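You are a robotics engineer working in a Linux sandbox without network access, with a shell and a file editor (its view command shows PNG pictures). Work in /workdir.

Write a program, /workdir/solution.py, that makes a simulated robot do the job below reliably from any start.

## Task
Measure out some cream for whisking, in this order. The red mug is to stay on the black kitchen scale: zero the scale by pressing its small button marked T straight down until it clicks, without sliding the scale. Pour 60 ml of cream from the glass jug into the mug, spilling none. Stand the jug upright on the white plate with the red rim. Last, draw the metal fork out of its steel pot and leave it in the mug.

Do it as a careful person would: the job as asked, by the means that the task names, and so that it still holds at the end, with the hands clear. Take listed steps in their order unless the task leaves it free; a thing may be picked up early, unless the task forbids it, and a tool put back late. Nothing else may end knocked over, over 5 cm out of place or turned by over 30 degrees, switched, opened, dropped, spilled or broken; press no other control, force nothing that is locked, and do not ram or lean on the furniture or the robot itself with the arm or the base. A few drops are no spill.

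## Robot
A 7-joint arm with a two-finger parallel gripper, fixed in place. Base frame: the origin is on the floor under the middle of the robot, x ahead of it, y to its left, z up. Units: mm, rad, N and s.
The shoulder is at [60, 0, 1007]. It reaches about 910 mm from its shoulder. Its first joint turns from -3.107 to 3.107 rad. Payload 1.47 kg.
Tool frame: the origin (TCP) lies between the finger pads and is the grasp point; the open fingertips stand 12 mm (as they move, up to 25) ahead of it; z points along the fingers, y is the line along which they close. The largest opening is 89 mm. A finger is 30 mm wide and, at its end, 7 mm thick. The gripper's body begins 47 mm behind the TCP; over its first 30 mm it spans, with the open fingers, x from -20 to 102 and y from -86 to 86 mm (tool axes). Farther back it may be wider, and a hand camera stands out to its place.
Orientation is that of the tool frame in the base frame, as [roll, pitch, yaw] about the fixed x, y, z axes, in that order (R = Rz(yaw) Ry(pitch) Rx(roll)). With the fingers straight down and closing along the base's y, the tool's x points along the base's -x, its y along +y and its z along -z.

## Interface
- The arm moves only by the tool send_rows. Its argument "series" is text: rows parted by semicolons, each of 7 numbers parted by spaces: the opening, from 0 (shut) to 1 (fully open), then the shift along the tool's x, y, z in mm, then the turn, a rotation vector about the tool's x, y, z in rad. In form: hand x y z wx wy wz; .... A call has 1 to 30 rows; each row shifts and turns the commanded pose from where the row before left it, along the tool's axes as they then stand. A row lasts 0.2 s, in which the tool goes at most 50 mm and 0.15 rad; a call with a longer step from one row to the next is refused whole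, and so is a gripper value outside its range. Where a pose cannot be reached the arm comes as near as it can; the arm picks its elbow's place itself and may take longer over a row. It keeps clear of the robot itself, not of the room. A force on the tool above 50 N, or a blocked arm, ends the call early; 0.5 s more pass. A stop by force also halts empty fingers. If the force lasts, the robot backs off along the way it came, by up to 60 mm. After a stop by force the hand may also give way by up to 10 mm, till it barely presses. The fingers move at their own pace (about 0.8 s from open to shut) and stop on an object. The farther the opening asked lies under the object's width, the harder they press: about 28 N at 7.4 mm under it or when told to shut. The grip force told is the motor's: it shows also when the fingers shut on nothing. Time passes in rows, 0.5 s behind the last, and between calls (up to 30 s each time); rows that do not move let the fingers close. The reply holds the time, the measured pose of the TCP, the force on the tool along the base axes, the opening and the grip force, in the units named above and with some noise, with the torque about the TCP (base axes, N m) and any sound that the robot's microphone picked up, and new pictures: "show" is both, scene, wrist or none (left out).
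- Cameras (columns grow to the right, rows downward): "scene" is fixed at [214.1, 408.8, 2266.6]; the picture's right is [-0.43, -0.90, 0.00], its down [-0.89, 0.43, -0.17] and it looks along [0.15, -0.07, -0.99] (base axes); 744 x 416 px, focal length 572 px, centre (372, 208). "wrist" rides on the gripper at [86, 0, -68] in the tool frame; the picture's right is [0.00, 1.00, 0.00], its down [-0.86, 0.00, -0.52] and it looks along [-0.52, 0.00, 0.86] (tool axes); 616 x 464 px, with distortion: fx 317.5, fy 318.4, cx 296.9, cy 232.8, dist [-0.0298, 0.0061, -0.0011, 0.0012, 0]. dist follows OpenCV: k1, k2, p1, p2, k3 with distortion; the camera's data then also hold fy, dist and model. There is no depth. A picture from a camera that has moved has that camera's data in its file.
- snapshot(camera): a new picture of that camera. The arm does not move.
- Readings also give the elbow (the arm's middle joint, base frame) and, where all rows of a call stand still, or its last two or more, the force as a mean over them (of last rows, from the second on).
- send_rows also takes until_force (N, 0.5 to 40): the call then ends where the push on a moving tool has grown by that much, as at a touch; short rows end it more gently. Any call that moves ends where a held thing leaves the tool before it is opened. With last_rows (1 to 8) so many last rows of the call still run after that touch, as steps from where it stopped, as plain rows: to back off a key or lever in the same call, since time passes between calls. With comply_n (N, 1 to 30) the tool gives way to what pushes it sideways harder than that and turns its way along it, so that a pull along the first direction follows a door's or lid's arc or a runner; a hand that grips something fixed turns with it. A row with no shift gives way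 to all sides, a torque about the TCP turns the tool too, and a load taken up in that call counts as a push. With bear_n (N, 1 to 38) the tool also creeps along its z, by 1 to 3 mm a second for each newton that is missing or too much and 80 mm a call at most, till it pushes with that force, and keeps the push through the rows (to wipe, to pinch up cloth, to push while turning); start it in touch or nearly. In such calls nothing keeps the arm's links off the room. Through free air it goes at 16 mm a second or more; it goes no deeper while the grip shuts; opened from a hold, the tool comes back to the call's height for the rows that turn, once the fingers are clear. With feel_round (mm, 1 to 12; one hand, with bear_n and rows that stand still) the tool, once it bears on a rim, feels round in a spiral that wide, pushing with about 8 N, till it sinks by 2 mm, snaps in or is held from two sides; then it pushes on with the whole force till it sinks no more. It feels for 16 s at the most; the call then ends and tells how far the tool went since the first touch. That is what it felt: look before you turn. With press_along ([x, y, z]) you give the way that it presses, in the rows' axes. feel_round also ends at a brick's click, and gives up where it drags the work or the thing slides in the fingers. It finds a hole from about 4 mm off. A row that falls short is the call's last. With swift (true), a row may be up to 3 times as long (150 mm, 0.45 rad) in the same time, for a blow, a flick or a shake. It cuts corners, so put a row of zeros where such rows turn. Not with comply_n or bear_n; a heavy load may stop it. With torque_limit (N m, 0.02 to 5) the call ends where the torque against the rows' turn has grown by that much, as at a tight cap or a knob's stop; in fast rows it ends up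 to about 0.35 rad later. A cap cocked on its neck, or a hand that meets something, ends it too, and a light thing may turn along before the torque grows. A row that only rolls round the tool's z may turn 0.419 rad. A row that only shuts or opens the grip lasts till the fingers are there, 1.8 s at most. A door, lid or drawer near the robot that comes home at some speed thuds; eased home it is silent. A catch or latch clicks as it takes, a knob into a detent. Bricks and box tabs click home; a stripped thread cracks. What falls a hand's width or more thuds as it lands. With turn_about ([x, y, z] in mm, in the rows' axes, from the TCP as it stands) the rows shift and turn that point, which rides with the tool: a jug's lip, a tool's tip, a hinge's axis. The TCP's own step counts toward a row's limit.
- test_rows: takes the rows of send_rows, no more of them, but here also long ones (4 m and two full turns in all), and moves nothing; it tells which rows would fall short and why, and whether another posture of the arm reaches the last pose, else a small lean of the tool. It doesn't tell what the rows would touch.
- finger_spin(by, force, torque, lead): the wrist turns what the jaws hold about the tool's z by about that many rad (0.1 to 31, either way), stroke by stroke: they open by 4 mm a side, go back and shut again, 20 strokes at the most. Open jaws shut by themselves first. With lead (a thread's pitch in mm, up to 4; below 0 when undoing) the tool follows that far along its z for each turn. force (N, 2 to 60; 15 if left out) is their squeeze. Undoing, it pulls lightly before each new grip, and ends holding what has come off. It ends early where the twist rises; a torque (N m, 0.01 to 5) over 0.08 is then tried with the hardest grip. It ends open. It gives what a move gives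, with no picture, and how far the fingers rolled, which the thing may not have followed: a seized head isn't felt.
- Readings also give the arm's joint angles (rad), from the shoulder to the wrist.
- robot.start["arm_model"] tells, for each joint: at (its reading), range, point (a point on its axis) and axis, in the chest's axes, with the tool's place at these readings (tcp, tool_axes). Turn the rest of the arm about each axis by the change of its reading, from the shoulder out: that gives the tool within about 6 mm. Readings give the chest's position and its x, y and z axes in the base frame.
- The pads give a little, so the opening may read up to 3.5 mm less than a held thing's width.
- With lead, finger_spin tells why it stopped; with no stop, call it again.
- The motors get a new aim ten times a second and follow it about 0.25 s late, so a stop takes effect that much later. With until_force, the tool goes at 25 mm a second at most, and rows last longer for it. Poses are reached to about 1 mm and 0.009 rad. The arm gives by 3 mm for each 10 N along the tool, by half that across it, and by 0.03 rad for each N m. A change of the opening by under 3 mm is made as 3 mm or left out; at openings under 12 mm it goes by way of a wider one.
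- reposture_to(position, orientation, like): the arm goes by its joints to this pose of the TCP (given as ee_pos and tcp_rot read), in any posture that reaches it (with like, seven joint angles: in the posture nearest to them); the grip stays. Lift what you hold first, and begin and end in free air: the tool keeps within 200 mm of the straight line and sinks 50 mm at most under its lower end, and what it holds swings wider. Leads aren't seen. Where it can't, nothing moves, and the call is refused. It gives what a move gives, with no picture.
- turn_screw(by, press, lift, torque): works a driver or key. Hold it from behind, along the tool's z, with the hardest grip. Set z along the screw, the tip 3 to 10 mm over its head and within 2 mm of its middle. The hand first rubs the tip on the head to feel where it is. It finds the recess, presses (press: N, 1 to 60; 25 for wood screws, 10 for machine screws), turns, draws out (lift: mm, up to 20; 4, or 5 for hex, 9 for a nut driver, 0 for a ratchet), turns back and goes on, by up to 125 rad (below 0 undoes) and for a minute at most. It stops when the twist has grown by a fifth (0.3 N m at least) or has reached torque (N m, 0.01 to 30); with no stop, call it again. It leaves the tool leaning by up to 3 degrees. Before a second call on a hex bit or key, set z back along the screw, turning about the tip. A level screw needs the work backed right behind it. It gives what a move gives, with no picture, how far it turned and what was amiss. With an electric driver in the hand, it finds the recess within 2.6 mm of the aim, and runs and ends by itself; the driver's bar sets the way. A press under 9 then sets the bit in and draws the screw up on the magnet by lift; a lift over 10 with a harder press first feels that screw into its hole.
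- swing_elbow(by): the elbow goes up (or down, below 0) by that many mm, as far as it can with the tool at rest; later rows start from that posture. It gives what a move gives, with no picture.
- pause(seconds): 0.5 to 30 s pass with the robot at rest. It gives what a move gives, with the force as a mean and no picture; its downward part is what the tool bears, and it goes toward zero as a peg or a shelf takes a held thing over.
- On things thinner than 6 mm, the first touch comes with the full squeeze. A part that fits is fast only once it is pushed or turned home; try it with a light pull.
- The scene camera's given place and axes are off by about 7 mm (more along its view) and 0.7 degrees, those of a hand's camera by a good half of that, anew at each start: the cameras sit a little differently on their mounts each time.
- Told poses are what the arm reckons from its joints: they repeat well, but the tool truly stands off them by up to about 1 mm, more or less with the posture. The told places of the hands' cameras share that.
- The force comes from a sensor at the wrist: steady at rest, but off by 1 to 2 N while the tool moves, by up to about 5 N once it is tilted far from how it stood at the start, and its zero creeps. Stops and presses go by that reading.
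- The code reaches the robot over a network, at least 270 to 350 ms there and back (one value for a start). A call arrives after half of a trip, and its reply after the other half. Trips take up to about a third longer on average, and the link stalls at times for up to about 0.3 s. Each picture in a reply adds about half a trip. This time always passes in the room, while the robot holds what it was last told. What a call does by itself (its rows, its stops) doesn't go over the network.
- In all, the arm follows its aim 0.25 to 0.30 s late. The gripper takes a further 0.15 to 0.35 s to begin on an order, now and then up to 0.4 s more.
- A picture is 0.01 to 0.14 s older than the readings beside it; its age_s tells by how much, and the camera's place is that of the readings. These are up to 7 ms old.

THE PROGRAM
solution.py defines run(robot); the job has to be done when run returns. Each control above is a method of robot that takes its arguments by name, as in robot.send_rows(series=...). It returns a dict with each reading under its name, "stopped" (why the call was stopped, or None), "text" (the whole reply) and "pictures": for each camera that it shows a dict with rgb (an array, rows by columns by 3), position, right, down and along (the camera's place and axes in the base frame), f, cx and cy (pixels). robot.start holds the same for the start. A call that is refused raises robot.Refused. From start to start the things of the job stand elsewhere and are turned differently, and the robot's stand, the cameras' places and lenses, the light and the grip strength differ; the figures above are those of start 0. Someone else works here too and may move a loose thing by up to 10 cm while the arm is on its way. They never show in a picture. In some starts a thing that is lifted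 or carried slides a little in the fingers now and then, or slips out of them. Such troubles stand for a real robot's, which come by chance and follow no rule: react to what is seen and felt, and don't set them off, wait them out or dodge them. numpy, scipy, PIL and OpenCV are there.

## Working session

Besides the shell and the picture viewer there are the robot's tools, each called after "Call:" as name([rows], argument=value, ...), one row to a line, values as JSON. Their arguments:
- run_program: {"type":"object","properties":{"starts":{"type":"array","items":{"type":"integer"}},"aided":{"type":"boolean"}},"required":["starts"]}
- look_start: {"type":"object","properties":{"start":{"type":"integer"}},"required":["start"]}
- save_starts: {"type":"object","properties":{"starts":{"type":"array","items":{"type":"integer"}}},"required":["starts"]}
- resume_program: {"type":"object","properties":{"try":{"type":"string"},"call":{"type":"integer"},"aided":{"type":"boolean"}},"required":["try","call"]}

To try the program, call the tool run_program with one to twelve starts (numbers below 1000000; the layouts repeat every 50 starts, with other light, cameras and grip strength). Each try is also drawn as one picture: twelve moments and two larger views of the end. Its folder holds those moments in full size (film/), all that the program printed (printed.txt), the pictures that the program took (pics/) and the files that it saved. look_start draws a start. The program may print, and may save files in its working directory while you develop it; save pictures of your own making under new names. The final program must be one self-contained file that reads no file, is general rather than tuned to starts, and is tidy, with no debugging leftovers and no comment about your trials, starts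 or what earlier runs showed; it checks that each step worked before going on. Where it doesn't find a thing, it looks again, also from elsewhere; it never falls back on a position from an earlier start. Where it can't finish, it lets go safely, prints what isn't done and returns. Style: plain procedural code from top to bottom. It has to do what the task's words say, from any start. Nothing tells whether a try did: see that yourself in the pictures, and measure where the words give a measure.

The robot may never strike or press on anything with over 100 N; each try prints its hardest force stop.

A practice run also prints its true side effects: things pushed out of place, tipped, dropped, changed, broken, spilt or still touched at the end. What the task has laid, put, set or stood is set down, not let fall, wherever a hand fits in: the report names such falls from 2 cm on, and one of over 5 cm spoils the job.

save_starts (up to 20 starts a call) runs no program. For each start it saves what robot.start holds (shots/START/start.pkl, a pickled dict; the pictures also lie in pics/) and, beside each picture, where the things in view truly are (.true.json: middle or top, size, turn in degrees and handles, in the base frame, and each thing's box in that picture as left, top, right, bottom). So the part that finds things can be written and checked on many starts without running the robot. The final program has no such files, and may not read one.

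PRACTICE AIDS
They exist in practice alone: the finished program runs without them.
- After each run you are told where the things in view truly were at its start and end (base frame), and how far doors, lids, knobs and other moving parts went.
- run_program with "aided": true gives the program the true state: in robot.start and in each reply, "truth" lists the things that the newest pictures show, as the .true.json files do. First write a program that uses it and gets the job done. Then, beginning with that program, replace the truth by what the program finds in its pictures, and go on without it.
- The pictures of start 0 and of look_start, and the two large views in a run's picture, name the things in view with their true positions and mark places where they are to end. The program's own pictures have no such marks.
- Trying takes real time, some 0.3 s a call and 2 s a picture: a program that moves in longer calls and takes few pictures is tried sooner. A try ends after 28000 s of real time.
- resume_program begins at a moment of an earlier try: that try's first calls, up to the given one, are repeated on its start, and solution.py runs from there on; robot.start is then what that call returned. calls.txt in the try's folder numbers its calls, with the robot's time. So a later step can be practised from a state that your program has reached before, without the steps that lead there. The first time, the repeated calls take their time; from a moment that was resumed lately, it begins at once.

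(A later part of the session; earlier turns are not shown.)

View /workdir/tmp/m.png

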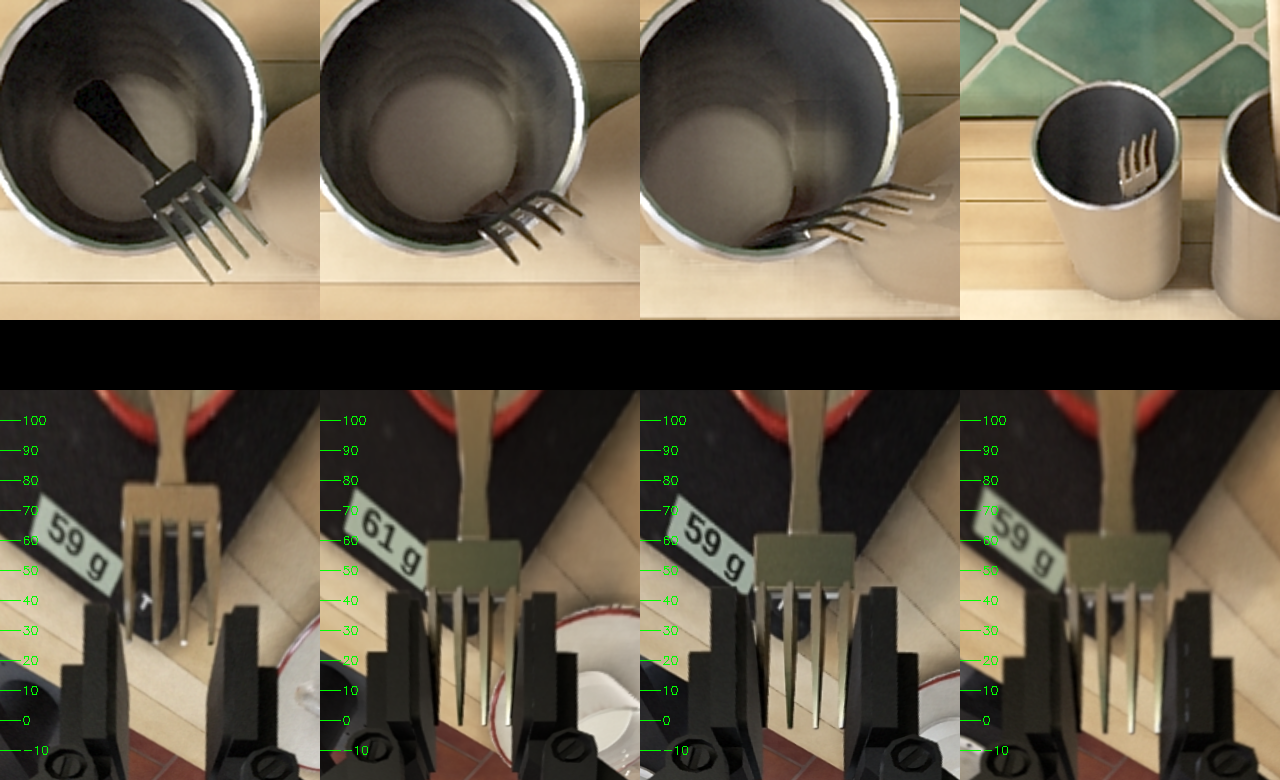

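```bash
cd /workdir && wc -l sol.py && sed -n 1,420p sol.py
```

```text
940 sol.py
"""Zero the scale, pour 60 ml of cream into the mug, stand the jug on the plate, put the fork in the mug.

Things are found by fitting their outlines to the edges in the hand camera's pictures, and the
cream is measured by reading the scale's display. Lengths are in mm, angles in rad.
A place is a pair (point on the counter, heading); a pose is a pair (point, axes).
"""
import cv2
import numpy as np
from scipy.spatial.transform import Rotation

DEG = np.pi / 180
UP = np.array([0.0, 0.0, 1.0])
OPEN = 89.0
SHOULDER = np.array([60.0, 0.0, 1007.0])

WANTED = 60.0                               # grams; cream weighs 1 g per ml
GRAMS_PER_DEGREE = 12.0                     # what one more degree of tilt lets out of the jug

# The scale's axes: x to the right along its display, y away from it, z up from the counter.
DISPLAY = np.array([0.0, -85.4, 18.3])
BUTTON = np.array([54.5, -86.0, 21.0])
MUG_TOP = 110.0
PLATE_WELL = 8.0

# The jug's axes: z up from the middle of its foot, x away from its handle.
JUG_RADIUS, JUG_TOP, JUG_FOOT = 46.0, 130.0, 39.0
HANDLE_GRIP = np.array([-73.0, 0.0, 98.5])  # here the fingertips bear on the wall, so the jug cannot swing
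GRASP_TILT = 55 * DEG
CARRY_TILT = 20 * DEG                       # leaning forward eases the jug's twist on the pads
POUR_HEADING = 32 * DEG                     # from the scale's x axis
POUR_ROLL = 30 * DEG                        # pouring a little over the side leaves the display in view

POT_TOP = 150.0
FORK_LENGTH = 195.0
FORK_LEAN = 28 * DEG
FORK_TIP = np.array([55.0, 0.0, 180.0])     # from the pot's foot, x the way that the fork leans

DIGIT_PITCH = 11.12
DIGITS = """
..++#+... ...+++... ..++#++.. ..++#+... ....+++.. .+++++++. ...++++.. ++++++++. ..+++++.. ..++#+...
.+#####.. ..####... .+#####+. .######+. ....###.. .######+. .+#####+. +#######. .######+. .######..
.##+.+#+. .##+##... +##+.+##. +##..+##. ...+###.. .##...... .##+.+##. .....+##. +##..+##. +##..+##.
+##...##. .+.+##... .++...##. .+...+##. ..+#+##.. .##...... .##...... .....##+. +##...##. +#+...##.
+##...##. ...+##... .....+##. .....+#+. ..##.##.. .##+##+.. +#+.++... ....+#+.. .##+.+#+. +#+...##.
+#+...##. ...+##... ....+##+. ...###+.. .+#..##.. +#######. +######+. ....##... ..####+.. +##..+##.
+#+...##. ...+##... ...+##+.. ...+###+. +#+..##.. .++..+##. +##+.+##. ...+#+... .##++##+. .#######.
+##...##. ...+##... ..+##+... .....+##. ##+++##+. ......##+ +##...##+ ...##.... +##...##. ..+++.##.
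.##...##. ...+##... .+##..... +++...##. ######### .+....##+ +##...##. ..+##.... +#+...##+ ......##.
.##+.+#+. ...+##... +##+..... +##..+##. .....##+. +##..+##. .##+.+##. ..+#+.... +##...##. .##..##+.
.+#####.. .#######+ +#######. .######+. .....##.. .######+. .+#####+. ..##+.... .######+. .+#####..
...+++... .+++++++. ++++++++. ..+++++.. .....++.. ..++++... ...++++.. ..+++.... ..++#++.. ..++++...
"""

now = {}        # the arm's latest readings, the hand camera's mount, and how the jug sits in the grip


class Trouble(Exception):
    """A step did not come out as it should."""


def require(condition, complaint):
    if not condition:
        raise Trouble(complaint)


# ---------------------------------------------------------------- geometry

def yaw(angle):
    return Rotation.from_rotvec(np.multiply.outer(angle, UP)).as_matrix()


def pitch(angle):
    return Rotation.from_rotvec(np.multiply.outer(angle, [0.0, 1.0, 0.0])).as_matrix()


def wrap(angle):
    return (angle + np.pi) % (2 * np.pi) - np.pi


def bearing(point, origin=SHOULDER):
    return np.arctan2(point[1] - origin[1], point[0] - origin[0])


def beside(place, offset):
    return place[0] + yaw(place[1]) @ offset


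def within(place, point):
    return (point - place[0]) @ yaw(place[1])


def hand(heading, tilt):
    """Tool axes with the fingers swung up from straight down by tilt, the camera in front."""
    return yaw(heading) @ pitch(-tilt) @ np.diag([1.0, -1.0, -1.0])


def chain(corners, pieces):
    """An outline through these corners, as short segments. Its brighter side is on the left."""
    corners = np.array(corners, float)
    points = np.linspace(corners[:-1], corners[1:], pieces + 1, axis=1)
    return np.stack([points[:, :-1], points[:, 1:]], 2).reshape(-1, 2, 3)


def ring(radius, height, pieces=48):
    return chain(yaw(np.linspace(0, 2 * np.pi, pieces + 1)) @ [radius / np.cos(np.pi / pieces), 0, height], 1)


def oblong(middle, x, y, pieces):
    return chain([[-x, -y, 0], [x, -y, 0], [x, y, 0], [-x, y, 0], [-x, -y, 0]], pieces) + middle


def put(outline, points, axes=None):
    """The outline at one pose or at many."""
    if axes is not None:
        outline = outline @ np.swapaxes(axes, -1, -2)[..., None, :, :]
    return outline + points[..., None, None, :]


def level(xy):
    return np.concatenate([xy[..., :2], 0 * xy[..., :1]], -1)


def grid(place, xs, ys, step):
    x, y = np.meshgrid(np.arange(*xs, step), np.arange(*ys, step))
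    return np.column_stack([x.ravel(), y.ravel(), 0 * x.ravel()]) @ yaw(place[1]).T + place[0]


def peaks(points, marks, count, apart):
    found = []
    for k in np.argsort(-marks):
        if len(found) < count and all(np.linalg.norm(points[k] - other) > apart for other in found):
            found.append(points[k])
    return found


# ---------------------------------------------------------------- pictures and outline fitting

def camera(picture, shift=(0, 0, 0)):
    axes = np.column_stack([picture["right"], picture["down"], picture["along"]])
    return {"rgb": np.float32(picture["rgb"]), "at": picture["position"] + axes @ shift, "axes": axes,
            "focal": np.array([picture["f"], picture.get("fy", picture["f"])]),
            "centre": np.array([picture["cx"], picture["cy"]]),
            "dist": np.zeros(5) if picture.get("dist") is None else np.array(picture["dist"])}


def project(pic, points):
    local = np.float32((points - pic["at"]) @ pic["axes"])
    depth = np.maximum(local[..., 2], 1)
    x, y = np.clip(local[..., 0] / depth, -2, 2), np.clip(local[..., 1] / depth, -2, 2)
    k1, k2, p1, p2, _ = np.float32(pic["dist"])
    r2 = x * x + y * y
    gain = 1 + r2 * (k1 + r2 * k2) + 2 * (p1 * y + p2 * x)
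    return np.stack([x * gain + p2 * r2, y * gain + p1 * r2], -1) * pic["focal"] + pic["centre"]


def probe(image, pixels):
    values = cv2.remap(image, np.float32(pixels).reshape(-1, pixels.shape[-2], 2), None, cv2.INTER_LINEAR)
    return values.reshape(pixels.shape[:-1] + image.shape[2:])


def smooth(image, pixels):
    return cv2.GaussianBlur(image, (0, 0), pixels)


def edges(channel, faint, blur=0.8, either_way=False):
    """The directions of a channel's edges; those under `faint` levels a pixel count for little."""
    channel = smooth(channel, 0.7)
    slope = (cv2.Sobel(channel, -1, 1, 0) + 1j * cv2.Sobel(channel, -1, 0, 1)) / 8
    power = 2 if either_way else 1
    slope = (slope / np.hypot(abs(slope), faint)) ** power
    return smooth(np.float32(np.dstack([slope.real, slope.imag])), blur), power


def support(pic, field, outline):
    """How well each segment of the outline lies on an edge, from -1 to 1."""
    directions, power = field
    ends = project(pic, outline)
    along = ends[..., 1, :] - ends[..., 0, :]
    normal = along[..., 1] - 1j * along[..., 0]
    normal = (normal / (abs(normal) + 1e-9)) ** power
    found = probe(directions, (ends[..., 0, :] + ends[..., 1, :]) / 2)
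    return found[..., 0] * normal.real + found[..., 1] * normal.imag


def search(mark, slack, first=1200, rounds=10):
    """The offsets, about within the slack, that get the best mark, and that mark."""
    chance = np.random.default_rng(0)
    tries = chance.uniform(-1, 1, (first, len(slack))) * slack
    tries[0] = 0
    marks = mark(tries)
    for _ in range(rounds):
        keep = np.argsort(-marks)[:20]
        best = tries[keep]
        more = best[chance.integers(0, 8, 150)] + chance.normal(size=(150, 20)) @ (best - best.mean(0)) / 6
        tries, marks = np.vstack([best, more]), np.concatenate([marks[keep], mark(more)])
    return tries[np.argmax(marks)], marks.max()


def slide(pic, field, outline, guess, slack):
    """Where on the counter, near the guess, the outline fits best, and how well."""
    shift, mark = search(lambda x: support(pic, field, put(outline, guess + level(x))).mean(-1), [slack, slack],
                         first=int(200 + slack ** 2))
    return guess + level(shift), mark


def redness(pic):
    red, green = pic["rgb"][..., 0], pic["rgb"][..., 1]
    return 200 * (red - green) / (red + green + 20)


def glass_edges(pic):
    return edges(pic["rgb"][..., 2], 2, either_way=True)


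# ---------------------------------------------------------------- the arm

def tool():
    return np.array(now["ee_pos"], float), Rotation.from_euler("xyz", now["tcp_rot"]).as_matrix()


def steer(robot, way, opening, mm=45, rad=0.13, rest=0, start=None, **options):
    """Send the tool through the poses of the way, in rows of at most mm and rad. True unless stopped."""
    point, axes = start or tool()
    rows = []
    for next_point, next_axes in way:
        shift, turn = next_point - point, Rotation.from_matrix(axes.T @ next_axes).as_rotvec()
        count = int(max(np.linalg.norm(shift) / mm, np.linalg.norm(turn) / rad)) + 1
        for k in range(count):
            rows.append([*shift @ axes @ Rotation.from_rotvec(turn * k / count).as_matrix() / count, *turn / count])
        point, axes = next_point, next_axes
    rows += [[0] * 6] * rest
    for k in range(0, len(rows), 30):
        series = "; ".join("%.3f %.2f %.2f %.2f %.5f %.5f %.5f" % (opening / OPEN, *row) for row in rows[k:k + 30])
        now["heard"] = None
        now.update(robot.send_rows(series=series, **options))
        if now["stopped"]:
            return False
    return True


def move(robot, way, opening, **options):
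    """Steer through free air, and make sure of arriving."""
    require(steer(robot, way, opening, **options), "the hand was stopped on its way")
    point, axes = tool()
    astray = Rotation.from_matrix(axes.T @ way[-1][1]).magnitude()
    require(np.linalg.norm(point - way[-1][0]) < 12 and astray < 0.08, "a pose is out of reach")


def fingers_to(robot, opening):
    steer(robot, [], opening, rest=4)
    return now["gripper_width"]


def in_reach(point, axes):
    return np.linalg.norm(point - 290 * axes[:, 2] - SHOULDER) < 690


def viewpoint(eye, heading, ahead=0.0):
    """The tool's pose that has the camera at the eye, looking down or by an angle ahead."""
    axes = hand(heading, 31 * DEG + ahead)
    return eye - axes @ now["camera_at"], axes


def straighten_arm(robot, pose):
    """Go to a pose near by with the elbow up and the wrist unwound, which leaves the joints most room."""
    try:
        now.update(robot.reposture_to(position=pose[0].tolist(),
                                      orientation=Rotation.from_matrix(pose[1]).as_euler("xyz").tolist(),
                                      like=[float(bearing(pose[0])), -0.55, 0, 1.95, 0, 1.1, 0]))
    except robot.Refused:
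        move(robot, [pose], now["gripper_width"])


def look(robot):
    """A picture from the hand camera, with the tool's pose at that moment."""
    picture = robot.snapshot(camera="wrist")["pictures"]["wrist"]
    pic = camera(picture, now["camera_shift"])
    axes = Rotation.from_matrix(pic["axes"] @ now["camera_axes"].T).as_matrix()
    pic["tool"] = picture["position"] - axes @ now["camera_at"], axes
    return pic


def look_from(robot, eye, heading, ahead=0.0):
    move(robot, [viewpoint(eye, heading, ahead)], OPEN)
    return look(robot)


def overview(robot, place, offset, ahead=0.0):
    """Rise clear of everything and look at the counter from this offset to the place."""
    pose = viewpoint(beside(place, offset), place[1] + 90 * DEG, ahead)
    point, axes = tool()
    clear = min(pose[0][2], place[0][2] + 280)
    if point[2] < clear - 10:
        steer(robot, [(np.array([point[0], point[1], clear]), axes)], now["gripper_width"])
    straighten_arm(robot, pose)
    if now["gripper_width"] < OPEN - 3:
        fingers_to(robot, OPEN)
    return look(robot)


def calibrate_camera(robot):
    """The open fingers' outline shows how far the camera sits off its given place."""
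    pic = look(robot)
    y = now["gripper_width"] / 2
    finger = np.vstack([chain([[15, y + 3, 11.7], [15, y + 6, 11.7]], 2),
                        chain([[-10, y, 11.2], [10, y, 11.2]], 6),
                        chain([[-14.2, y, -12], [-14.2, y, 6]], 6),
                        chain([[15, y + 7.6, 10], [15, y + 7.6, 0]], 4),
                        chain([[15, y + 8.8, -7], [15, y + 8.8, -22]], 6)])
    both = put(np.vstack([finger, finger[:, ::-1] * [1, -1, 1]]), *pic["tool"])
    field = edges(pic["rgb"][..., 1], 12)
    shift, mark = search(lambda x: support(pic, field, put(both, -x @ pic["axes"].T)).mean(-1), [8, 8, 13], 6000, 14)
    require(mark > 0.35, "the fingers do not show clearly enough to place the camera")
    now["camera_shift"] = now["camera_shift"] + shift


# ---------------------------------------------------------------- the scale and the mug

def display_outline():
    return oblong(DISPLAY, 30.3, 12.3, 6)


def fit_scale(pic, guess, slack):
    """Fit display and body; slack holds mm sideways, the share of the distance, and the turn."""
    field = edges(pic["rgb"][..., 1], 20)
    outline = np.vstack([display_outline(), oblong([0, 0, 17], 84.5, 109.3, 6)[:, ::-1]])
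    display = beside(guess, DISPLAY)

    def poses(x):
        axes = yaw(guess[1] + x[..., 3])
        return display + level(x) + (display - pic["at"]) * x[..., 2:3] - axes @ DISPLAY, axes

    x, mark = search(lambda x: support(pic, field, put(outline, *poses(x))).mean(-1), [slack[0], *slack], rounds=14)
    return (poses(x)[0], guess[1] + x[3]), mark


def spot_scale(pic):
    """The scale's place, found by its display, a light oblong on black, or None."""
    green = smooth(pic["rgb"][..., 1], 0.6)
    guesses = []
    for threshold in (110, 80, 140, 55):
        for contour in cv2.findContours(np.uint8(green > threshold), cv2.RETR_LIST, cv2.CHAIN_APPROX_SIMPLE)[0]:
            if cv2.contourArea(contour) < 80:
                continue
            flat = cv2.undistortPoints(np.float32((contour - pic["centre"]) / pic["focal"]), np.eye(3), pic["dist"])
            rays = np.insert(flat[:, 0], 2, 1, axis=1) @ pic["axes"].T
            if rays[:, 2].max() > -0.2:
                continue
            cast = np.float32(1000 * rays[:, :2] / -rays[:, 2:])
            middle, (length, width), angle = cv2.minAreaRect(cast)
            if length < width:
                length, width, angle = width, length, angle + 90
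            if not 1.8 * width < length < 3.3 * width or cv2.contourArea(cast) < 0.6 * length * width:
                continue
            display = pic["at"] + np.array([*middle, -1000]) * 60 / length
            for heading in (angle * DEG, angle * DEG + np.pi):
                guess = display - yaw(heading) @ DISPLAY, heading
                body = project(pic, put(oblong([0, 0, 18], 72, 80, 5), guess[0], yaw(heading))[:, 0])
                known = any(np.linalg.norm(level(guess[0] - other[0])) < 40 for other in guesses)
                if 0 < np.median(probe(green, body)) < threshold and not known:
                    guesses.append(guess)
    fits = [fit_scale(pic, guess, [3, 0.08, 4 * DEG]) for guess in guesses[:24]]
    scale, mark = max(fits, key=lambda fit: fit[1], default=(None, 0))
    return scale if mark > 0.5 else None


def read_display(pic, scale):
    """The grams that the display shows, or None if no clear number is seen there."""
    green = np.ascontiguousarray(pic["rgb"][..., 1])
    axes = yaw(scale[1])
    at, mark = slide(pic, edges(green, 30), display_outline() @ axes.T, scale[0], 10)
    if mark < 0.5:
        return None
    rows = [line.split() for line in DIGITS.strip().splitlines()]
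    glyphs = [np.float32([["#+.".index(dot) for dot in row[digit]] for row in rows]) for digit in range(10)]
    glyphs = [smooth(cv2.resize(glyph, None, fx=3, fy=3), 1.0) for glyph in glyphs]
    x, y = np.meshgrid(np.arange(-16, 17), np.arange(20.5, -21, -1))
    cell = np.dstack([x, y, 0 * x]) * DIGIT_PITCH / 27 + DISPLAY + [0, 2.1, 0]
    for count in (3, 2, 1):
        number = ""
        for k in range(count):
            middle = (k - (count - 1) / 2 - 0.8) * DIGIT_PITCH
            patch = probe(green, project(pic, (cell + [middle, 0, 0]) @ axes.T + at))
            marks = [cv2.matchTemplate(patch, glyph, cv2.TM_CCOEFF_NORMED).max() for glyph in glyphs]
            if max(marks) > 0.75:
                number += str(np.argmax(marks))
        if len(number) == count:
            return int(number)
    return None


def find_scale(robot):
    """Find the scale roughly, in the first pictures or by looking round, and calibrate the camera over it."""
    scale = None
    for picture in robot.start["pictures"].values():
        scale = scale or spot_scale(camera(picture))
    point, axes = tool()
    heading = bearing(scale[0] if scale else point)
    lookout = SHOULDER + yaw(heading) @ [380, 0, 270]
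    steer(robot, [(lookout, axes)], OPEN)
    for pan in (0, -45, 45, -90, 90):
        if scale is None:
            straighten_arm(robot, (lookout, hand(heading + pan * DEG, 40 * DEG)))
            scale = spot_scale(look(robot))
    require(scale, "the scale is not to be seen")
    for sideways in (0, 40, -40):
        overview(robot, scale, [sideways, -20, 500], 6 * DEG)
        try:
            calibrate_camera(robot)
            return scale
        except Trouble:
            continue
    raise Trouble("the hand camera could not be calibrated")


def find_mug(pic, guess):
    """The point of the counter under the middle of the mug's red rim, or None."""
    mug, mark = slide(pic, edges(-redness(pic), 6, 1.2), ring(37, MUG_TOP), guess, 60)
    return mug if mark > 0.4 else None
```

```bash
cd /workdir && sed -n 420,860p sol.py
```

```text
def survey_scale(robot, scale):
    """Measure the scale and the mug from close by, wherever they stand now; the hand ends over the display."""
    for offset in ([0, -20, 500], [-100, -60, 480], [100, -60, 480]):
        rough = spot_scale(overview(robot, scale, offset, 6 * DEG))
        if rough is None:
            continue
        pic = look_from(robot, beside(rough, [0, -40, 360]), rough[1] + 90 * DEG)
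        scale, mark = fit_scale(pic, rough, [6, 0.04, 2 * DEG])
        mug = find_mug(pic, scale[0])
        if mark > 0.5 and mug is not None:
            return scale, mug, pic
    raise Trouble("the scale with the mug on it is not to be seen")


def find_button(pic, scale):
    """The top of the button that is marked T, or None."""
    letter = chain([[-1, 2.6, 0], [-1, -4.7, 0], [1, -4.7, 0], [1, 2.6, 0], [4, 2.6, 0], [4, 4.7, 0],
                    [-4, 4.7, 0], [-4, 2.6, 0], [-1, 2.6, 0]], 2)
    button, mark = slide(pic, edges(pic["rgb"][..., 1], 10), letter @ yaw(scale[1]).T, beside(scale, BUTTON), 12)
    return button if mark > 0.2 else None


def zero_scale(robot, scale):
    """Press the T button with the shut fingertips till it clicks, and see that the display shows 0."""
    scale, mug, pic = survey_scale(robot, scale)
    button = find_button(pic, scale)
    require(button is not None, "the T button is not to be seen")
    down = hand(scale[1], 0)
    move(robot, [(button + 150 * UP, hand(scale[1] + 45 * DEG, 10 * DEG)), (button + 120 * UP, down)], 0)
    move(robot, [(button + 60 * UP, down)], 0, mm=25)
    button = find_button(look(robot), scale)
    require(button is not None, "the T button has moved")
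    move(robot, [(button + 33 * UP, down)], 0, mm=15, rest=1)
    steer(robot, [(button + 14 * UP, down)], 0, mm=1.5, until_force=5)
    clicked = "click" in str(now["heard"])
    move(robot, [(button + 190 * UP, down)], 0)
    pic = look_from(robot, beside(scale, [0, -60, 320]), scale[1] + 90 * DEG)
    require(clicked, "the T button did not click")
    require(read_display(pic, scale) == 0, "the display does not show 0")
    return scale


# ---------------------------------------------------------------- the plate

def find_plate(pic, guess, slack):
    """The middle of the red-rimmed white plate within the slack of the guess, or None."""
    red = smooth(redness(pic), 1.0)
    spokes = ring(1, 0, 32)[:, 0]

    def mark(points):
        inside, *band = [probe(red, project(pic, points[:, None] + spokes * radius + 24 * UP))
                         for radius in (80, 90, 92.5, 95)]
        return (np.clip(np.max(band, 0) - inside, 0, 25) / 25 * np.clip(2 - abs(inside) / 12, 0, 1)).mean(-1)

    points = grid((guess, 0), (-slack, slack), (-slack, slack), 5.0)
    best = points[np.argmax(mark(points))]
    field = edges(-red, 3, 2.5)
    plate, fit = slide(pic, field, ring(90, 24), best, 8)
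    return plate if fit > 0.15 else None


def survey_plate(robot, scale):
    for offset in ([100, -60, 500], [0, -100, 520], [-100, -60, 500]):
        plate = find_plate(overview(robot, scale, offset), beside(scale, [2 * offset[0], 0, 0]), 260)
        if plate is not None:
            return plate
    raise Trouble("the plate is not to be seen")


# ---------------------------------------------------------------- the jug

def rim_outline():
    return np.vstack([ring(JUG_RADIUS - 1.3, JUG_TOP), ring(JUG_RADIUS + 1.3, JUG_TOP)])


def spot_jug(pic, scale):
    """The likeliest spots for the jug: a pale round patch of cream under a ring of glass."""
    red, blue = smooth(pic["rgb"][..., 0], 1.2), smooth(pic["rgb"][..., 2], 1.2)
    pale = np.minimum(2 * blue - red, blue)
    points = grid(scale, (-340, 340), (-220, 220), 4.0)
    cream = np.vstack([ring(26, 60, 8), ring(12, 60, 4), ring(20, 30, 4)])
    inner = np.sort(probe(pale, project(pic, points[:, None] + cream[:, 0])))[:, 2]
    outer = np.sort(probe(pale, project(pic, points[:, None] + ring(68, 40, 16)[:, 0])))[:, 10]
    contrast = (inner - outer) / np.percentile(blue, 90)
    keep = np.argsort(-contrast)[:1500]
    points, field = points[keep], edges(pale, 3, 1.5)
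    surface = np.max([np.sort(support(pic, field, put(ring(39, height, 24), points)))[:, :16].mean(-1)
                      for height in (45, 55, 65, 75)], 0)
    rim = support(pic, glass_edges(pic), put(ring(JUG_RADIUS, JUG_TOP, 32), points)).mean(-1)
    return peaks(points, 3 * np.minimum(contrast[keep], 0.2) + surface + rim, 2, 60)


def fit_handle(pics, foot, headings):
    """The heading at which the handle's two outlines show best in these pictures, and how well."""
    spine = chain([[-50, 0, 115.5], [-57, 0, 116], [-66, 0, 113], [-74, 0, 104], [-79, 0, 87], [-77, 0, 68],
                   [-72, 0, 54], [-63, 0, 43]], 3)
    spine = put(spine, foot, yaw(headings))
    marks = 0
    for pic in pics:
        side = np.cross(spine[..., 1, :] - spine[..., 0, :], spine[..., 0, :] - pic["at"])[..., None, :]
        side *= 5.5 / np.linalg.norm(side, axis=-1, keepdims=True)
        marks = marks + support(pic, glass_edges(pic), np.concatenate([spine + side, spine - side], 1)).mean(-1)
    return headings[np.argmax(marks)], marks.max() / len(pics)


def find_jug(robot, scale):
    """The jug's place: its rim is measured from straight above, its handle from three sides."""
    away = scale[1] + 90 * DEG
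    for offset in ([-180, -50, 500], [0, -90, 520], [-120, 40, 480], [120, -50, 500]):
        for spot in spot_jug(overview(robot, scale, offset), scale):
            top = look_from(robot, spot + 340 * UP, away)
            foot, mark = slide(top, glass_edges(top), rim_outline(), spot, 40)
            white = probe(top["rgb"][..., 1].copy(), project(top, foot + ring(15, 60, 8)[:, 0]))
            if mark < 0.42 or np.median(white) < np.median(top["rgb"][..., 1]) * 0.8:
                continue
            inward = yaw(bearing(scale[0], foot))[:, 0]
            pics = [top, look_from(robot, foot - 80 * yaw(scale[1])[:, 0] + 340 * UP, away),
                    look_from(robot, foot + 100 * inward + 340 * UP, away)]
            heading, mark = fit_handle(pics, foot, np.arange(-180, 180) * DEG)
            if mark > 0.16:
                return foot, heading
    raise Trouble("the jug is not to be seen")


def plan_turn(jug, goal):
    """Tool poses that pinch the rim away from the handle and take the jug as near to the goal as the arm can."""
    for tilt in np.arange(0, 35, 5) * DEG:
        for turn in wrap(goal[1] - jug[1]) * np.array([1, 0.5, 0.25]):
            for heading in bearing(jug[0]) - turn / 2 + np.array([0, 20, -20, 40, -40, 60, -60]) * DEG:
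                for side in (1, -1):
                    way = [(jug[0] + (goal[0] - jug[0]) * k + yaw(heading + turn * k) @ [0, side * 45.5, JUG_TOP + 5],
                            hand(heading + turn * k, tilt)) for k in np.linspace(0, 1, int(abs(turn) / 0.1) + 4)]
                    off_handle = np.cos(heading + side * 90 * DEG - jug[1]) > -0.5
                    if off_handle and all(in_reach(point + 45 * UP, axes) for point, axes in way):
                        return way, (goal[0], jug[1] + turn)
    raise Trouble("the jug is out of reach")


def turn_jug(robot, jug, goal):
    """Turn and draw the jug on the counter by its rim; gives its new place."""
    way, reached = plan_turn(jug, goal)
    point, axes = way[0]
    move(robot, [(point + 85 * UP, axes), (point + 45 * UP, axes)], 30)
    pic = look(robot)
    foot, mark = slide(pic, glass_edges(pic), rim_outline(), jug[0], 8)
    require(mark > 0.25 and np.linalg.norm(foot - jug[0]) < 7, "the jug has moved")
    move(robot, [way[0]], 30, mm=10, until_force=6)
    require(2 < fingers_to(robot, 0) < 12, "the fingers missed the jug's rim")
    move(robot, way[1:], 0, mm=12)
    fingers_to(robot, 30)
    point, axes = tool()
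    move(robot, [(point + 50 * UP, axes)], 30, mm=25)
    return reached


def holding(foot, axes, back=0.0):
    """The tool's pose that gives the jug this pose, as it now sits in the grip."""
    frame = axes @ pitch(-now["slip"][3])
    tool_axes = frame @ hand(0, GRASP_TILT)
    return foot + axes @ HANDLE_GRIP - frame @ now["slip"][:3] - back * tool_axes[:, 2], tool_axes


def held(tool_pose, slip):
    """The jug's pose in a tool at this pose, for one slip (a shift and a swing) or for many."""
    frame = tool_pose[1] @ hand(0, GRASP_TILT).T
    axes = frame @ pitch(slip[..., 3])
    return tool_pose[0] + slip[..., :3] @ frame.T - axes @ HANDLE_GRIP, axes


def carry_tilt():
    """A jug that has swung in the grip is left to hang so."""
    return CARRY_TILT + max(now["slip"][3], 0)


def carrying(place, tilt, height):
    """The tool's pose with the jug over the place, tipped about the front edge of its foot."""
    axes = yaw(place[1]) @ pitch(tilt)
    return holding(beside(place, [JUG_FOOT, 0, height]) - axes @ [JUG_FOOT, 0, 0], axes)


def track_jug(pic):
    """See by its rim how the jug sits in the grip; False if the rim does not show."""
    require(now["gripper_width"] > 6, "the jug has left the grip")
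    field, rim = glass_edges(pic), rim_outline()
    for guess, slack, tries in ((now["slip"], [4, 2, 4, 6 * DEG], 1500),
                                ([0, 0, -14, 20 * DEG], [12, 5, 26, 35 * DEG], 30000)):
        change, mark = search(lambda x: support(pic, field, put(rim, *held(pic["tool"], guess + x))).mean(-1),
                              slack, tries)
        if mark > 0.36:
            now["slip"] = guess + change
            return True
    return False


def check_grip(pic):
    require(track_jug(pic), "the jug's rim is not to be seen in the grip")
    require(now["slip"][2] > -7 and now["slip"][3] < 9 * DEG, "the jug has slid in the fingers")


def face_handle(robot, jug, back, height):
    """Look at the jug from behind its handle and measure its place anew."""
    now["slip"] = np.zeros(4)
    move(robot, [holding(jug[0] + height * UP, yaw(jug[1]), back)], 40, mm=30)
    pic = look(robot)
    foot, mark = slide(pic, glass_edges(pic), rim_outline(), jug[0], 20)
    heading, handle_mark = fit_handle([pic], foot, jug[1] + np.arange(-25, 26) * DEG)
    require(mark > 0.33 and handle_mark > 0.2, "the jug is not where it should be")
    return foot, heading


def lift_jug(robot, jug):
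    """Take the jug by its handle, with the fingertips right up to its wall, and lift it a little."""
    jug = face_handle(robot, jug, 60, 35)
    jug = face_handle(robot, jug, 42, 0)
    jug = beside(jug, [2, 0, 0]), jug[1]
    move(robot, [carrying(jug, 0, 0)], 40, mm=10, until_force=6)
    require(8 < fingers_to(robot, 0) < 16, "the fingers missed the jug's handle")
    check_grip(look(robot))
    now["jug_from"] = jug
    move(robot, [carrying(jug, CARRY_TILT / 2, 3), carrying(jug, CARRY_TILT, 30)], 0, mm=12, rad=0.06)
    check_grip(look(robot))


def take_jug(robot, scale):
    """Find the jug, bring its handle round to the hand if need be, and lift it."""
    jug = find_jug(robot, scale)
    for _ in range(4):
        x, y, _ = within(scale, jug[0])
        goal = beside(scale, [np.clip(x, -205, 205), -35 if abs(x) > 135 else y, 0]), \
            scale[1] + POUR_HEADING + POUR_ROLL
        if abs(wrap(goal[1] - jug[1])) < 25 * DEG and -55 < within(goal, jug[0])[0] and y > -90:
            straighten_arm(robot, viewpoint(jug[0] + 340 * UP, scale[1] + 90 * DEG))
            lift_jug(robot, jug)
            return
        jug = turn_jug(robot, jug, goal)
        top = overview(robot, (jug[0], scale[1]), [0, 0, 340])
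        foot, mark = slide(top, glass_edges(top), rim_outline(), jug[0], 25)
        require(mark > 0.42, "the jug did not follow the hand")
        jug = foot, fit_handle([top], foot, jug[1] + np.arange(-25, 26) * DEG)[0]
    raise Trouble("the jug's handle does not come round")


def carry_to(robot, place):
    """Carry the jug to just above a place; a long way goes higher than the mug."""
    point, axes = tool()
    way = [carrying(place, carry_tilt(), 35)]
    if np.linalg.norm(level(way[0][0] - point)) > 110:
        over = carrying(place, carry_tilt(), MUG_TOP + 28)
        way = [(np.array([point[0], point[1], max(point[2], over[0][2])]), axes), over] + way
    move(robot, way, 0, mm=18, rad=0.06)


def set_jug_down(robot, ground):
    """Lower the jug onto the front edge of its foot, rock it upright, let go and draw the hand back."""
    def toe():
        foot, axes = held(tool(), now["slip"])
        return foot + JUG_FOOT * axes[:, 0], axes

    for _ in range(3):
        point, axes = tool()
        steer(robot, [(point - (toe()[0][2] - ground + 12) * UP, axes)], 0, mm=2.5, until_force=3.5)
        track_jug(look(robot))
        if toe()[0][2] < ground + 8:
            break
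    edge, axes = toe()
    heading = np.arctan2(axes[1, 0], axes[0, 0])
    place = beside((edge, heading), [-JUG_FOOT, 0, 0]), heading
    steer(robot, [carrying(place, tilt, 1) for tilt in np.linspace(np.arcsin(-axes[2, 0]), 0, 5)], 0, mm=8, rad=0.06)
    steer(robot, [carrying(place, 0, -10)], 0, mm=2, until_force=3.5)
    fingers_to(robot, 40)
    now["jug_from"] = None
    point, axes = tool()
    steer(robot, [(point - 45 * axes[:, 2], axes)], 40, mm=15)


def pouring(scale, mug, tilt, before=15.0):
    """The tool's pose with the jug's lip that far before the mug's middle and its wall clear of the mug's rim."""
    heading = scale[1] + POUR_HEADING
    tilt = max(tilt, carry_tilt())
    height = 10 + np.clip(41 - before, 0, None) * np.tan(92.6 * DEG - max(tilt, 32 * DEG)) + 0.5 * (before - 15)
    tipped = yaw(heading) @ pitch(tilt)
    lip = beside((mug, heading), [-before, 0, MUG_TOP + height])
    return holding(lip - tipped @ [JUG_RADIUS, 0, JUG_TOP], tipped @ yaw(POUR_ROLL))


def weigh(robot, scale):
    for _ in range(3):
        pic = look(robot)
        grams = read_display(pic, scale)
        if grams is not None:
            return grams, pic
    raise Trouble("the display cannot be read")


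def dose(robot, scale, mug, tilt, grams):
    """Tilt on in ever finer steps till the display is about to show what is wanted; gives the last tilt."""
    begun, gain, aim, slip = grams, 0, pouring(scale, mug, tilt), now["slip"]
    while grams + 0.8 * gain < WANTED - 0.3:
        degrees = (WANTED - grams - 2.5 * gain) / GRAMS_PER_DEGREE
        if grams == begun:
            tilt += np.clip(0.5 * degrees, 0.15, 1.5) * DEG
        else:
            tilt += np.clip(0.3 * degrees, 0.12 if gain < 2 else 0, 0.6) * DEG
            now["first_tilt"] = tilt - 4 * DEG
        require(tilt < 95 * DEG, "the jug is empty")
        start, aim = aim, pouring(scale, mug, tilt)
        move(robot, [aim], 0, mm=10, rad=0.03, start=start)
        shown, pic = weigh(robot, scale)
        require(-8 < shown - grams < 45, "the display jumps")
        gain, grams = max(shown - grams, 0), shown
        if grams + 0.8 * gain < WANTED - 0.3:
            check_grip(pic)
            now["slip"] = slip      # following the small changes would jolt the stream
    return tilt


def pour_cream(robot, scale, mug):
    """Pour from the lifted jug, and top up till the display at rest shows what is wanted; gives the grams."""
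    point, axes = pouring(scale, mug, CARRY_TILT, 80)
    move(robot, [(point + 70 * UP, axes)], 0, mm=20, rad=0.06)
    grams, pic = weigh(robot, scale)
    if grams >= WANTED - 1:
        return grams
    check_grip(pic)
    seen = find_mug(pic, mug)
    require(seen is not None and np.linalg.norm(seen - mug) < 8, "the mug has moved")
    tilt = now["first_tilt"]
    try:
        move(robot, [pouring(scale, mug, 30 * DEG, 35), pouring(scale, mug, tilt - 9 * DEG)], 0, mm=10, rad=0.05)
        for _ in range(4):
            move(robot, [pouring(scale, mug, tilt)], 0, mm=8, rad=0.02)
            tilt = dose(robot, scale, mug, tilt, grams)
            move(robot, [pouring(scale, mug, tilt - 9 * DEG)], 0, mm=15, rad=0.08, rest=4)
            grams = weigh(robot, scale)[0]
            if grams >= WANTED - 1:
                break
    finally:
        way_back = ((40 * DEG, 15), (30 * DEG, 35), (CARRY_TILT, 80))
        steer(robot, [pouring(scale, mug, *stage) for stage in way_back], 0, mm=14, rad=0.07)
    return weigh(robot, scale)[0]


def stand_jug_on_plate(robot, scale, plate):
    """Carry the jug to the plate, following it if it has moved, and see that the jug stands in its middle."""
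    for _ in range(5):
        place = plate + PLATE_WELL * UP, bearing(plate, beside(scale, [0, -140, 0]))
        track_jug(look(robot))
        carry_to(robot, place)
        pic = look(robot)
        track_jug(pic)
        plate = find_plate(pic, plate, 130)
        require(plate is not None, "the plate is not to be seen past the jug")
        if np.linalg.norm(level(held(pic["tool"], now["slip"])[0] - plate)) > 15:
            continue
        set_jug_down(robot, place[0][2])
        jug = face_handle(robot, place, 60, 35)
        plate = find_plate(look(robot), plate, 130)
        require(plate is not None, "the plate is not to be seen round the jug")
        if np.linalg.norm(level(jug[0] - plate)) < 25:
            return
        lift_jug(robot, jug)
    raise Trouble("the jug does not come to stand in the plate's middle")


# ---------------------------------------------------------------- the fork

def fork_axes(lean_heading):
    """z runs up the fork to its tines, y across them."""
    return yaw(lean_heading) @ pitch(FORK_LEAN)


def tines_outline():
    return np.vstack([chain([[0, y + edge, -16], [0, y + edge, 0]], 3)
                      for y in (-10.2, -3.4, 3.4, 10.2) for edge in (-0.8, 0.8)])


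def pot_edges(pic):
    return edges(-np.sqrt(pic["rgb"][..., 1]), 0.6, 1.2)


def fit_fork(pic, pot, headings):
    """The way that the fork leans out of the pot, and how well its tines show there."""
    field = edges(pic["rgb"][..., 1], 6, either_way=True)
    marks = support(pic, field, put(tines_outline(), pot + yaw(headings) @ FORK_TIP, fork_axes(headings))).mean(-1)
    return headings[np.argmax(marks)], marks.max()


def find_fork(robot, scale):
    """The fork's pot, known by the size of its dark mouth, and the way that the tines lean out of it."""
    away = scale[1] + 90 * DEG
    mouth = ring(43, POT_TOP, 32)
    for offset in ([-40, 20, 480], [-160, 0, 480], [100, 0, 480]):
        pic = overview(robot, scale, offset, 18 * DEG)
        points = grid(scale, (-340, 340), (0, 380), 3.0)
        marks = support(pic, pot_edges(pic), put(mouth, points)).mean(-1)
        pot, mark = slide(pic, pot_edges(pic), mouth, points[np.argmax(marks)], 5)
        if mark < 0.45:
            continue
        for shift in ([0, -25, 350], [-30, -50, 350]):
            pic = look_from(robot, beside((pot, scale[1]), shift), away)
            pot, mark = slide(pic, pot_edges(pic), mouth, pot, 20)
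            heading, tines_mark = fit_fork(pic, pot, np.arange(-180, 180, 0.5) * DEG)
            if mark > 0.42 and tines_mark > 0.38:
                return pot, heading
    raise Trouble("the fork is not to be seen in its pot")


def fork_grip(tip, lean_heading, lean, back):
    """The tool's pose in line with a leaning fork, the camera away from the robot."""
    facing = np.cos(lean_heading - bearing(tip)) < 0
    axes = hand(lean_heading + np.pi, lean) if facing else hand(lean_heading, -lean)
    return tip - back * axes[:, 2], axes


def fork_end_at(place, x, z, lean):
    """The tool's pose with the held fork's lower end over the place, x along the way that it leans."""
    return fork_grip(beside(place, [x, 0, z]), place[1], lean, FORK_LENGTH)


def draw_fork(robot, scale):
    """Take the fork by its head and draw it out of the pot; gives the way that it leans."""
    pot, heading = find_fork(robot, scale)
    move(robot, [fork_grip(beside((pot, heading), FORK_TIP), heading, FORK_LEAN, 55)], 44, mm=30)
    pic = look(robot)
    pot, mark = slide(pic, pot_edges(pic), ring(43, POT_TOP, 32), pot, 10)
    heading, tines_mark = fit_fork(pic, pot, heading + np.arange(-15, 15, 0.5) * DEG)
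    require(mark > 0.4 and tines_mark > 0.35, "the fork has moved")
    tip = beside((pot, heading), FORK_TIP)
    move(robot, [fork_grip(tip, heading, FORK_LEAN, 28)], 44, mm=15)
    move(robot, [fork_grip(tip, heading, FORK_LEAN, 0)], 44, mm=8, until_force=4)
    require(3 < fingers_to(robot, 0) < 30, "the fingers missed the fork")
    way_out = ((-32, 35, FORK_LEAN), (-25, 85, 33 * DEG), (-12, 135, 42 * DEG), (5, POT_TOP + 35, 45 * DEG))
    move(robot, [fork_end_at((pot, heading), *stage) for stage in way_out], 0, mm=12, rad=0.06)
    require(now["gripper_width"] > 3, "the fork has left the grip")
    return heading


def put_fork_in_mug(robot, mug, heading):
    """Slide the fork in, leaning much as it will rest, till its end meets the mug's floor; then let go."""
```

```bash
cd /workdir && sed -n '860,$p' sol.py; cat dbg.py mk.sh
```

```text
    """Slide the fork in, leaning much as it will rest, till its end meets the mug's floor; then let go."""
    lean = 32 * DEG
    for x in (0, 15, -15):
        move(robot, [fork_end_at((mug, heading), x, POT_TOP + 25, lean)], 0, mm=22, rad=0.08)
        require(now["gripper_width"] > 3, "the fork has left the grip")
        seen = find_mug(look(robot), mug)
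        place = mug if seen is None else seen, heading
        move(robot, [fork_end_at(place, x, MUG_TOP + 25, lean)], 0, mm=15)
        way_in = [fork_end_at(place, *stage, lean) for stage in ((x, MUG_TOP - 20), (-18, 50))]
        if steer(robot, way_in, 0, mm=5, until_force=6) or tool()[0][2] < way_in[1][0][2] + 15:
            break
    else:
        raise Trouble("the fork does not go into the mug")
    if steer(robot, [fork_end_at(place, -23, 32, lean)], 0, mm=2, until_force=5):
        steer(robot, [fork_end_at(place, -30, 16, lean)], 0, mm=1.5, until_force=3)
    fingers_to(robot, 45)
    point, axes = tool()
    steer(robot, [(point - 80 * axes[:, 2], axes)], 45, mm=15)


# ---------------------------------------------------------------- the job

def let_go_safely(robot):
    """Set down whatever is still in the hand, open the fingers and draw back."""
    if now["gripper_force"] > 10 and now["gripper_width"] > 3:
        if now["jug_from"]:
            foot, _ = held(tool(), now["slip"])
            if np.linalg.norm(level(foot - now["jug_from"][0])) > 35:
                carry_to(robot, now["jug_from"])
            set_jug_down(robot, now["jug_from"][0][2])
            return
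        point, axes = tool()
        steer(robot, [(point - 200 * UP, axes)], 0, mm=4, until_force=4)
    now["jug_from"] = None
    opening = max(now["gripper_width"], 40)
    fingers_to(robot, opening)
    point, axes = tool()
    steer(robot, [(point - 50 * axes[:, 2], axes)], opening, mm=15)


def run(robot):
    now.update(robot.start, camera_shift=np.zeros(3), slip=np.zeros(4), jug_from=None, first_tilt=45 * DEG)
    point, axes = tool()
    wrist = camera(robot.start["pictures"]["wrist"])
    now.update(camera_at=(wrist["at"] - point) @ axes, camera_axes=axes.T @ wrist["axes"])

    to_do = ["zero the scale", "pour the cream", "stand the jug on the plate", "put the fork in the mug"]
    scale = None
    for _ in range(8):
        try:
            scale = scale or find_scale(robot)
            if "zero the scale" in to_do:
                scale = zero_scale(robot, scale)
                to_do.remove("zero the scale")
            if "stand the jug on the plate" in to_do:
                plate = survey_plate(robot, scale)
                scale, mug, _ = survey_scale(robot, scale)
                take_jug(robot, scale)
                if "pour the cream" in to_do:
                    grams = pour_cream(robot, scale, mug)
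                    require(grams >= WANTED - 2, "only %d g were poured" % grams)
                    print("Poured %d g of cream." % grams)
                    to_do.remove("pour the cream")
                stand_jug_on_plate(robot, scale, plate)
                to_do.remove("stand the jug on the plate")
            scale, mug, _ = survey_scale(robot, scale)
            if weigh(robot, scale)[0] < grams + 25:
                put_fork_in_mug(robot, mug, draw_fork(robot, scale))
                overview(robot, scale, [-40, -90, 400])
                require(weigh(robot, scale)[0] >= grams + 25, "the scale does not bear the fork")
            print("All done.")
            return
        except (Trouble, robot.Refused) as trouble:
            print("While trying to %s: %s." % (to_do[0], trouble))
        try:
            let_go_safely(robot)
        except (Trouble, robot.Refused) as trouble:
            print("While letting go: %s." % trouble)
            if now["gripper_width"] > 6 and now["jug_from"]:
                set_jug_down(robot, now["jug_from"][0][2])
    print("Not done: %s." % ", ".join(to_do))


# ======== development logging
import functools, time as _time, traceback as _tb
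_depth=[0]; _marks=[]; _npic=[0]
def _log(*a):
    with open('dbg.txt','a') as f: print(*a,file=f)
def _s(x):
    if isinstance(x,dict): return 'pic'
    if isinstance(x,np.ndarray): return str(np.round(x,1).tolist()) if x.size<=4 else 'M'
    if isinstance(x,(tuple,list)): return '('+','.join(_s(y) for y in x[:4])+')'
    if isinstance(x,(float,np.floating)): return '%.3f'%x
    return str(x)
def _wrap(name):
    fn=globals()[name]
    @functools.wraps(fn)
    def w(*a,**k):
        _depth[0]+=1; t0=_time.process_time(); n0=len(_marks)
        try:
            r=fn(*a,**k); out=_s(r); return r
        except BaseException as e:
            out='!! %s %s'%(type(e).__name__,e)
            if not isinstance(e,Trouble): out+=_tb.format_exc()
            raise
        finally:
            _depth[0]-=1; m=_marks[n0:]; del _marks[n0:]
            if name=='spot_scale': m=sorted(m)[-2:]
            if name=='track_jug': out+=' slip '+_s(now['slip']/[1,1,1,DEG])
            _log(' '*_depth[0]+'%s t%.0f p%d ->'%(name,now['time_s'],_npic[0]),out,m or '','cpu%.1f'%(_time.process_time()-t0) if _time.process_time()-t0>0.5 else '')
    globals()[name]=w
for _n in '''calibrate_camera spot_scale read_display find_scale survey_scale find_button zero_scale find_plate spot_jug fit_handle find_jug turn_jug track_jug face_handle lift_jug take_jug carry_to find_mug set_jug_down dose pour_cream stand_jug_on_plate fit_fork find_fork draw_fork put_fork_in_mug let_go_safely'''.split():
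    if _n in globals(): _wrap(_n)
_search=search
def search(*a,**k):
    r=_search(*a,**k); _marks.append(round(float(r[1]),2)); return r
class _Robot:
    def __init__(s,r): s.r=r; s.start=r.start; s.Refused=r.Refused; s.n=0
    def __getattr__(s,name):
        def call(**k):
            try: r=getattr(s.r,name)(**k)
            except s.Refused as e: _log(' '*_depth[0]+'# REFUSED',name,e); raise
            s.n+=1
            if r.get('time_s',0)>400: raise _Cut()
            if r.get('pictures'): _npic[0]+=1
            if name!='snapshot':
                with open('calls_dbg.txt','a') as f: print(s.n,name,r['time_s'],r['ee_pos'],r['force'],r['wrist_torque'],r['gripper_width'],r['gripper_force'],np.round(r['joint angles'],1),r.get('elbow'),r.get('heard'),r['stopped'],file=f)
                if r['stopped'] or r.get('heard'): _log(' '*_depth[0]+'# call',s.n,r['ee_pos'],r['force'],r.get('heard') or '',(r['stopped'] or '')[:70])
                if 'short' in r['text']: _log(' '*_depth[0]+'# SHORT',s.n,r['ee_pos'],r['text'][r['text'].find('elbow'):][:330].replace('\n',' | '))
            return r
        return call
_run=run
class _Cut(BaseException): pass
def run(robot):
    try: _run(_Robot(robot))
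    except _Cut: print('CUT')
#!/bin/bash
cd /workdir; cat sol.py dbg.py > solution.py; python -c "import solution" && echo built
```

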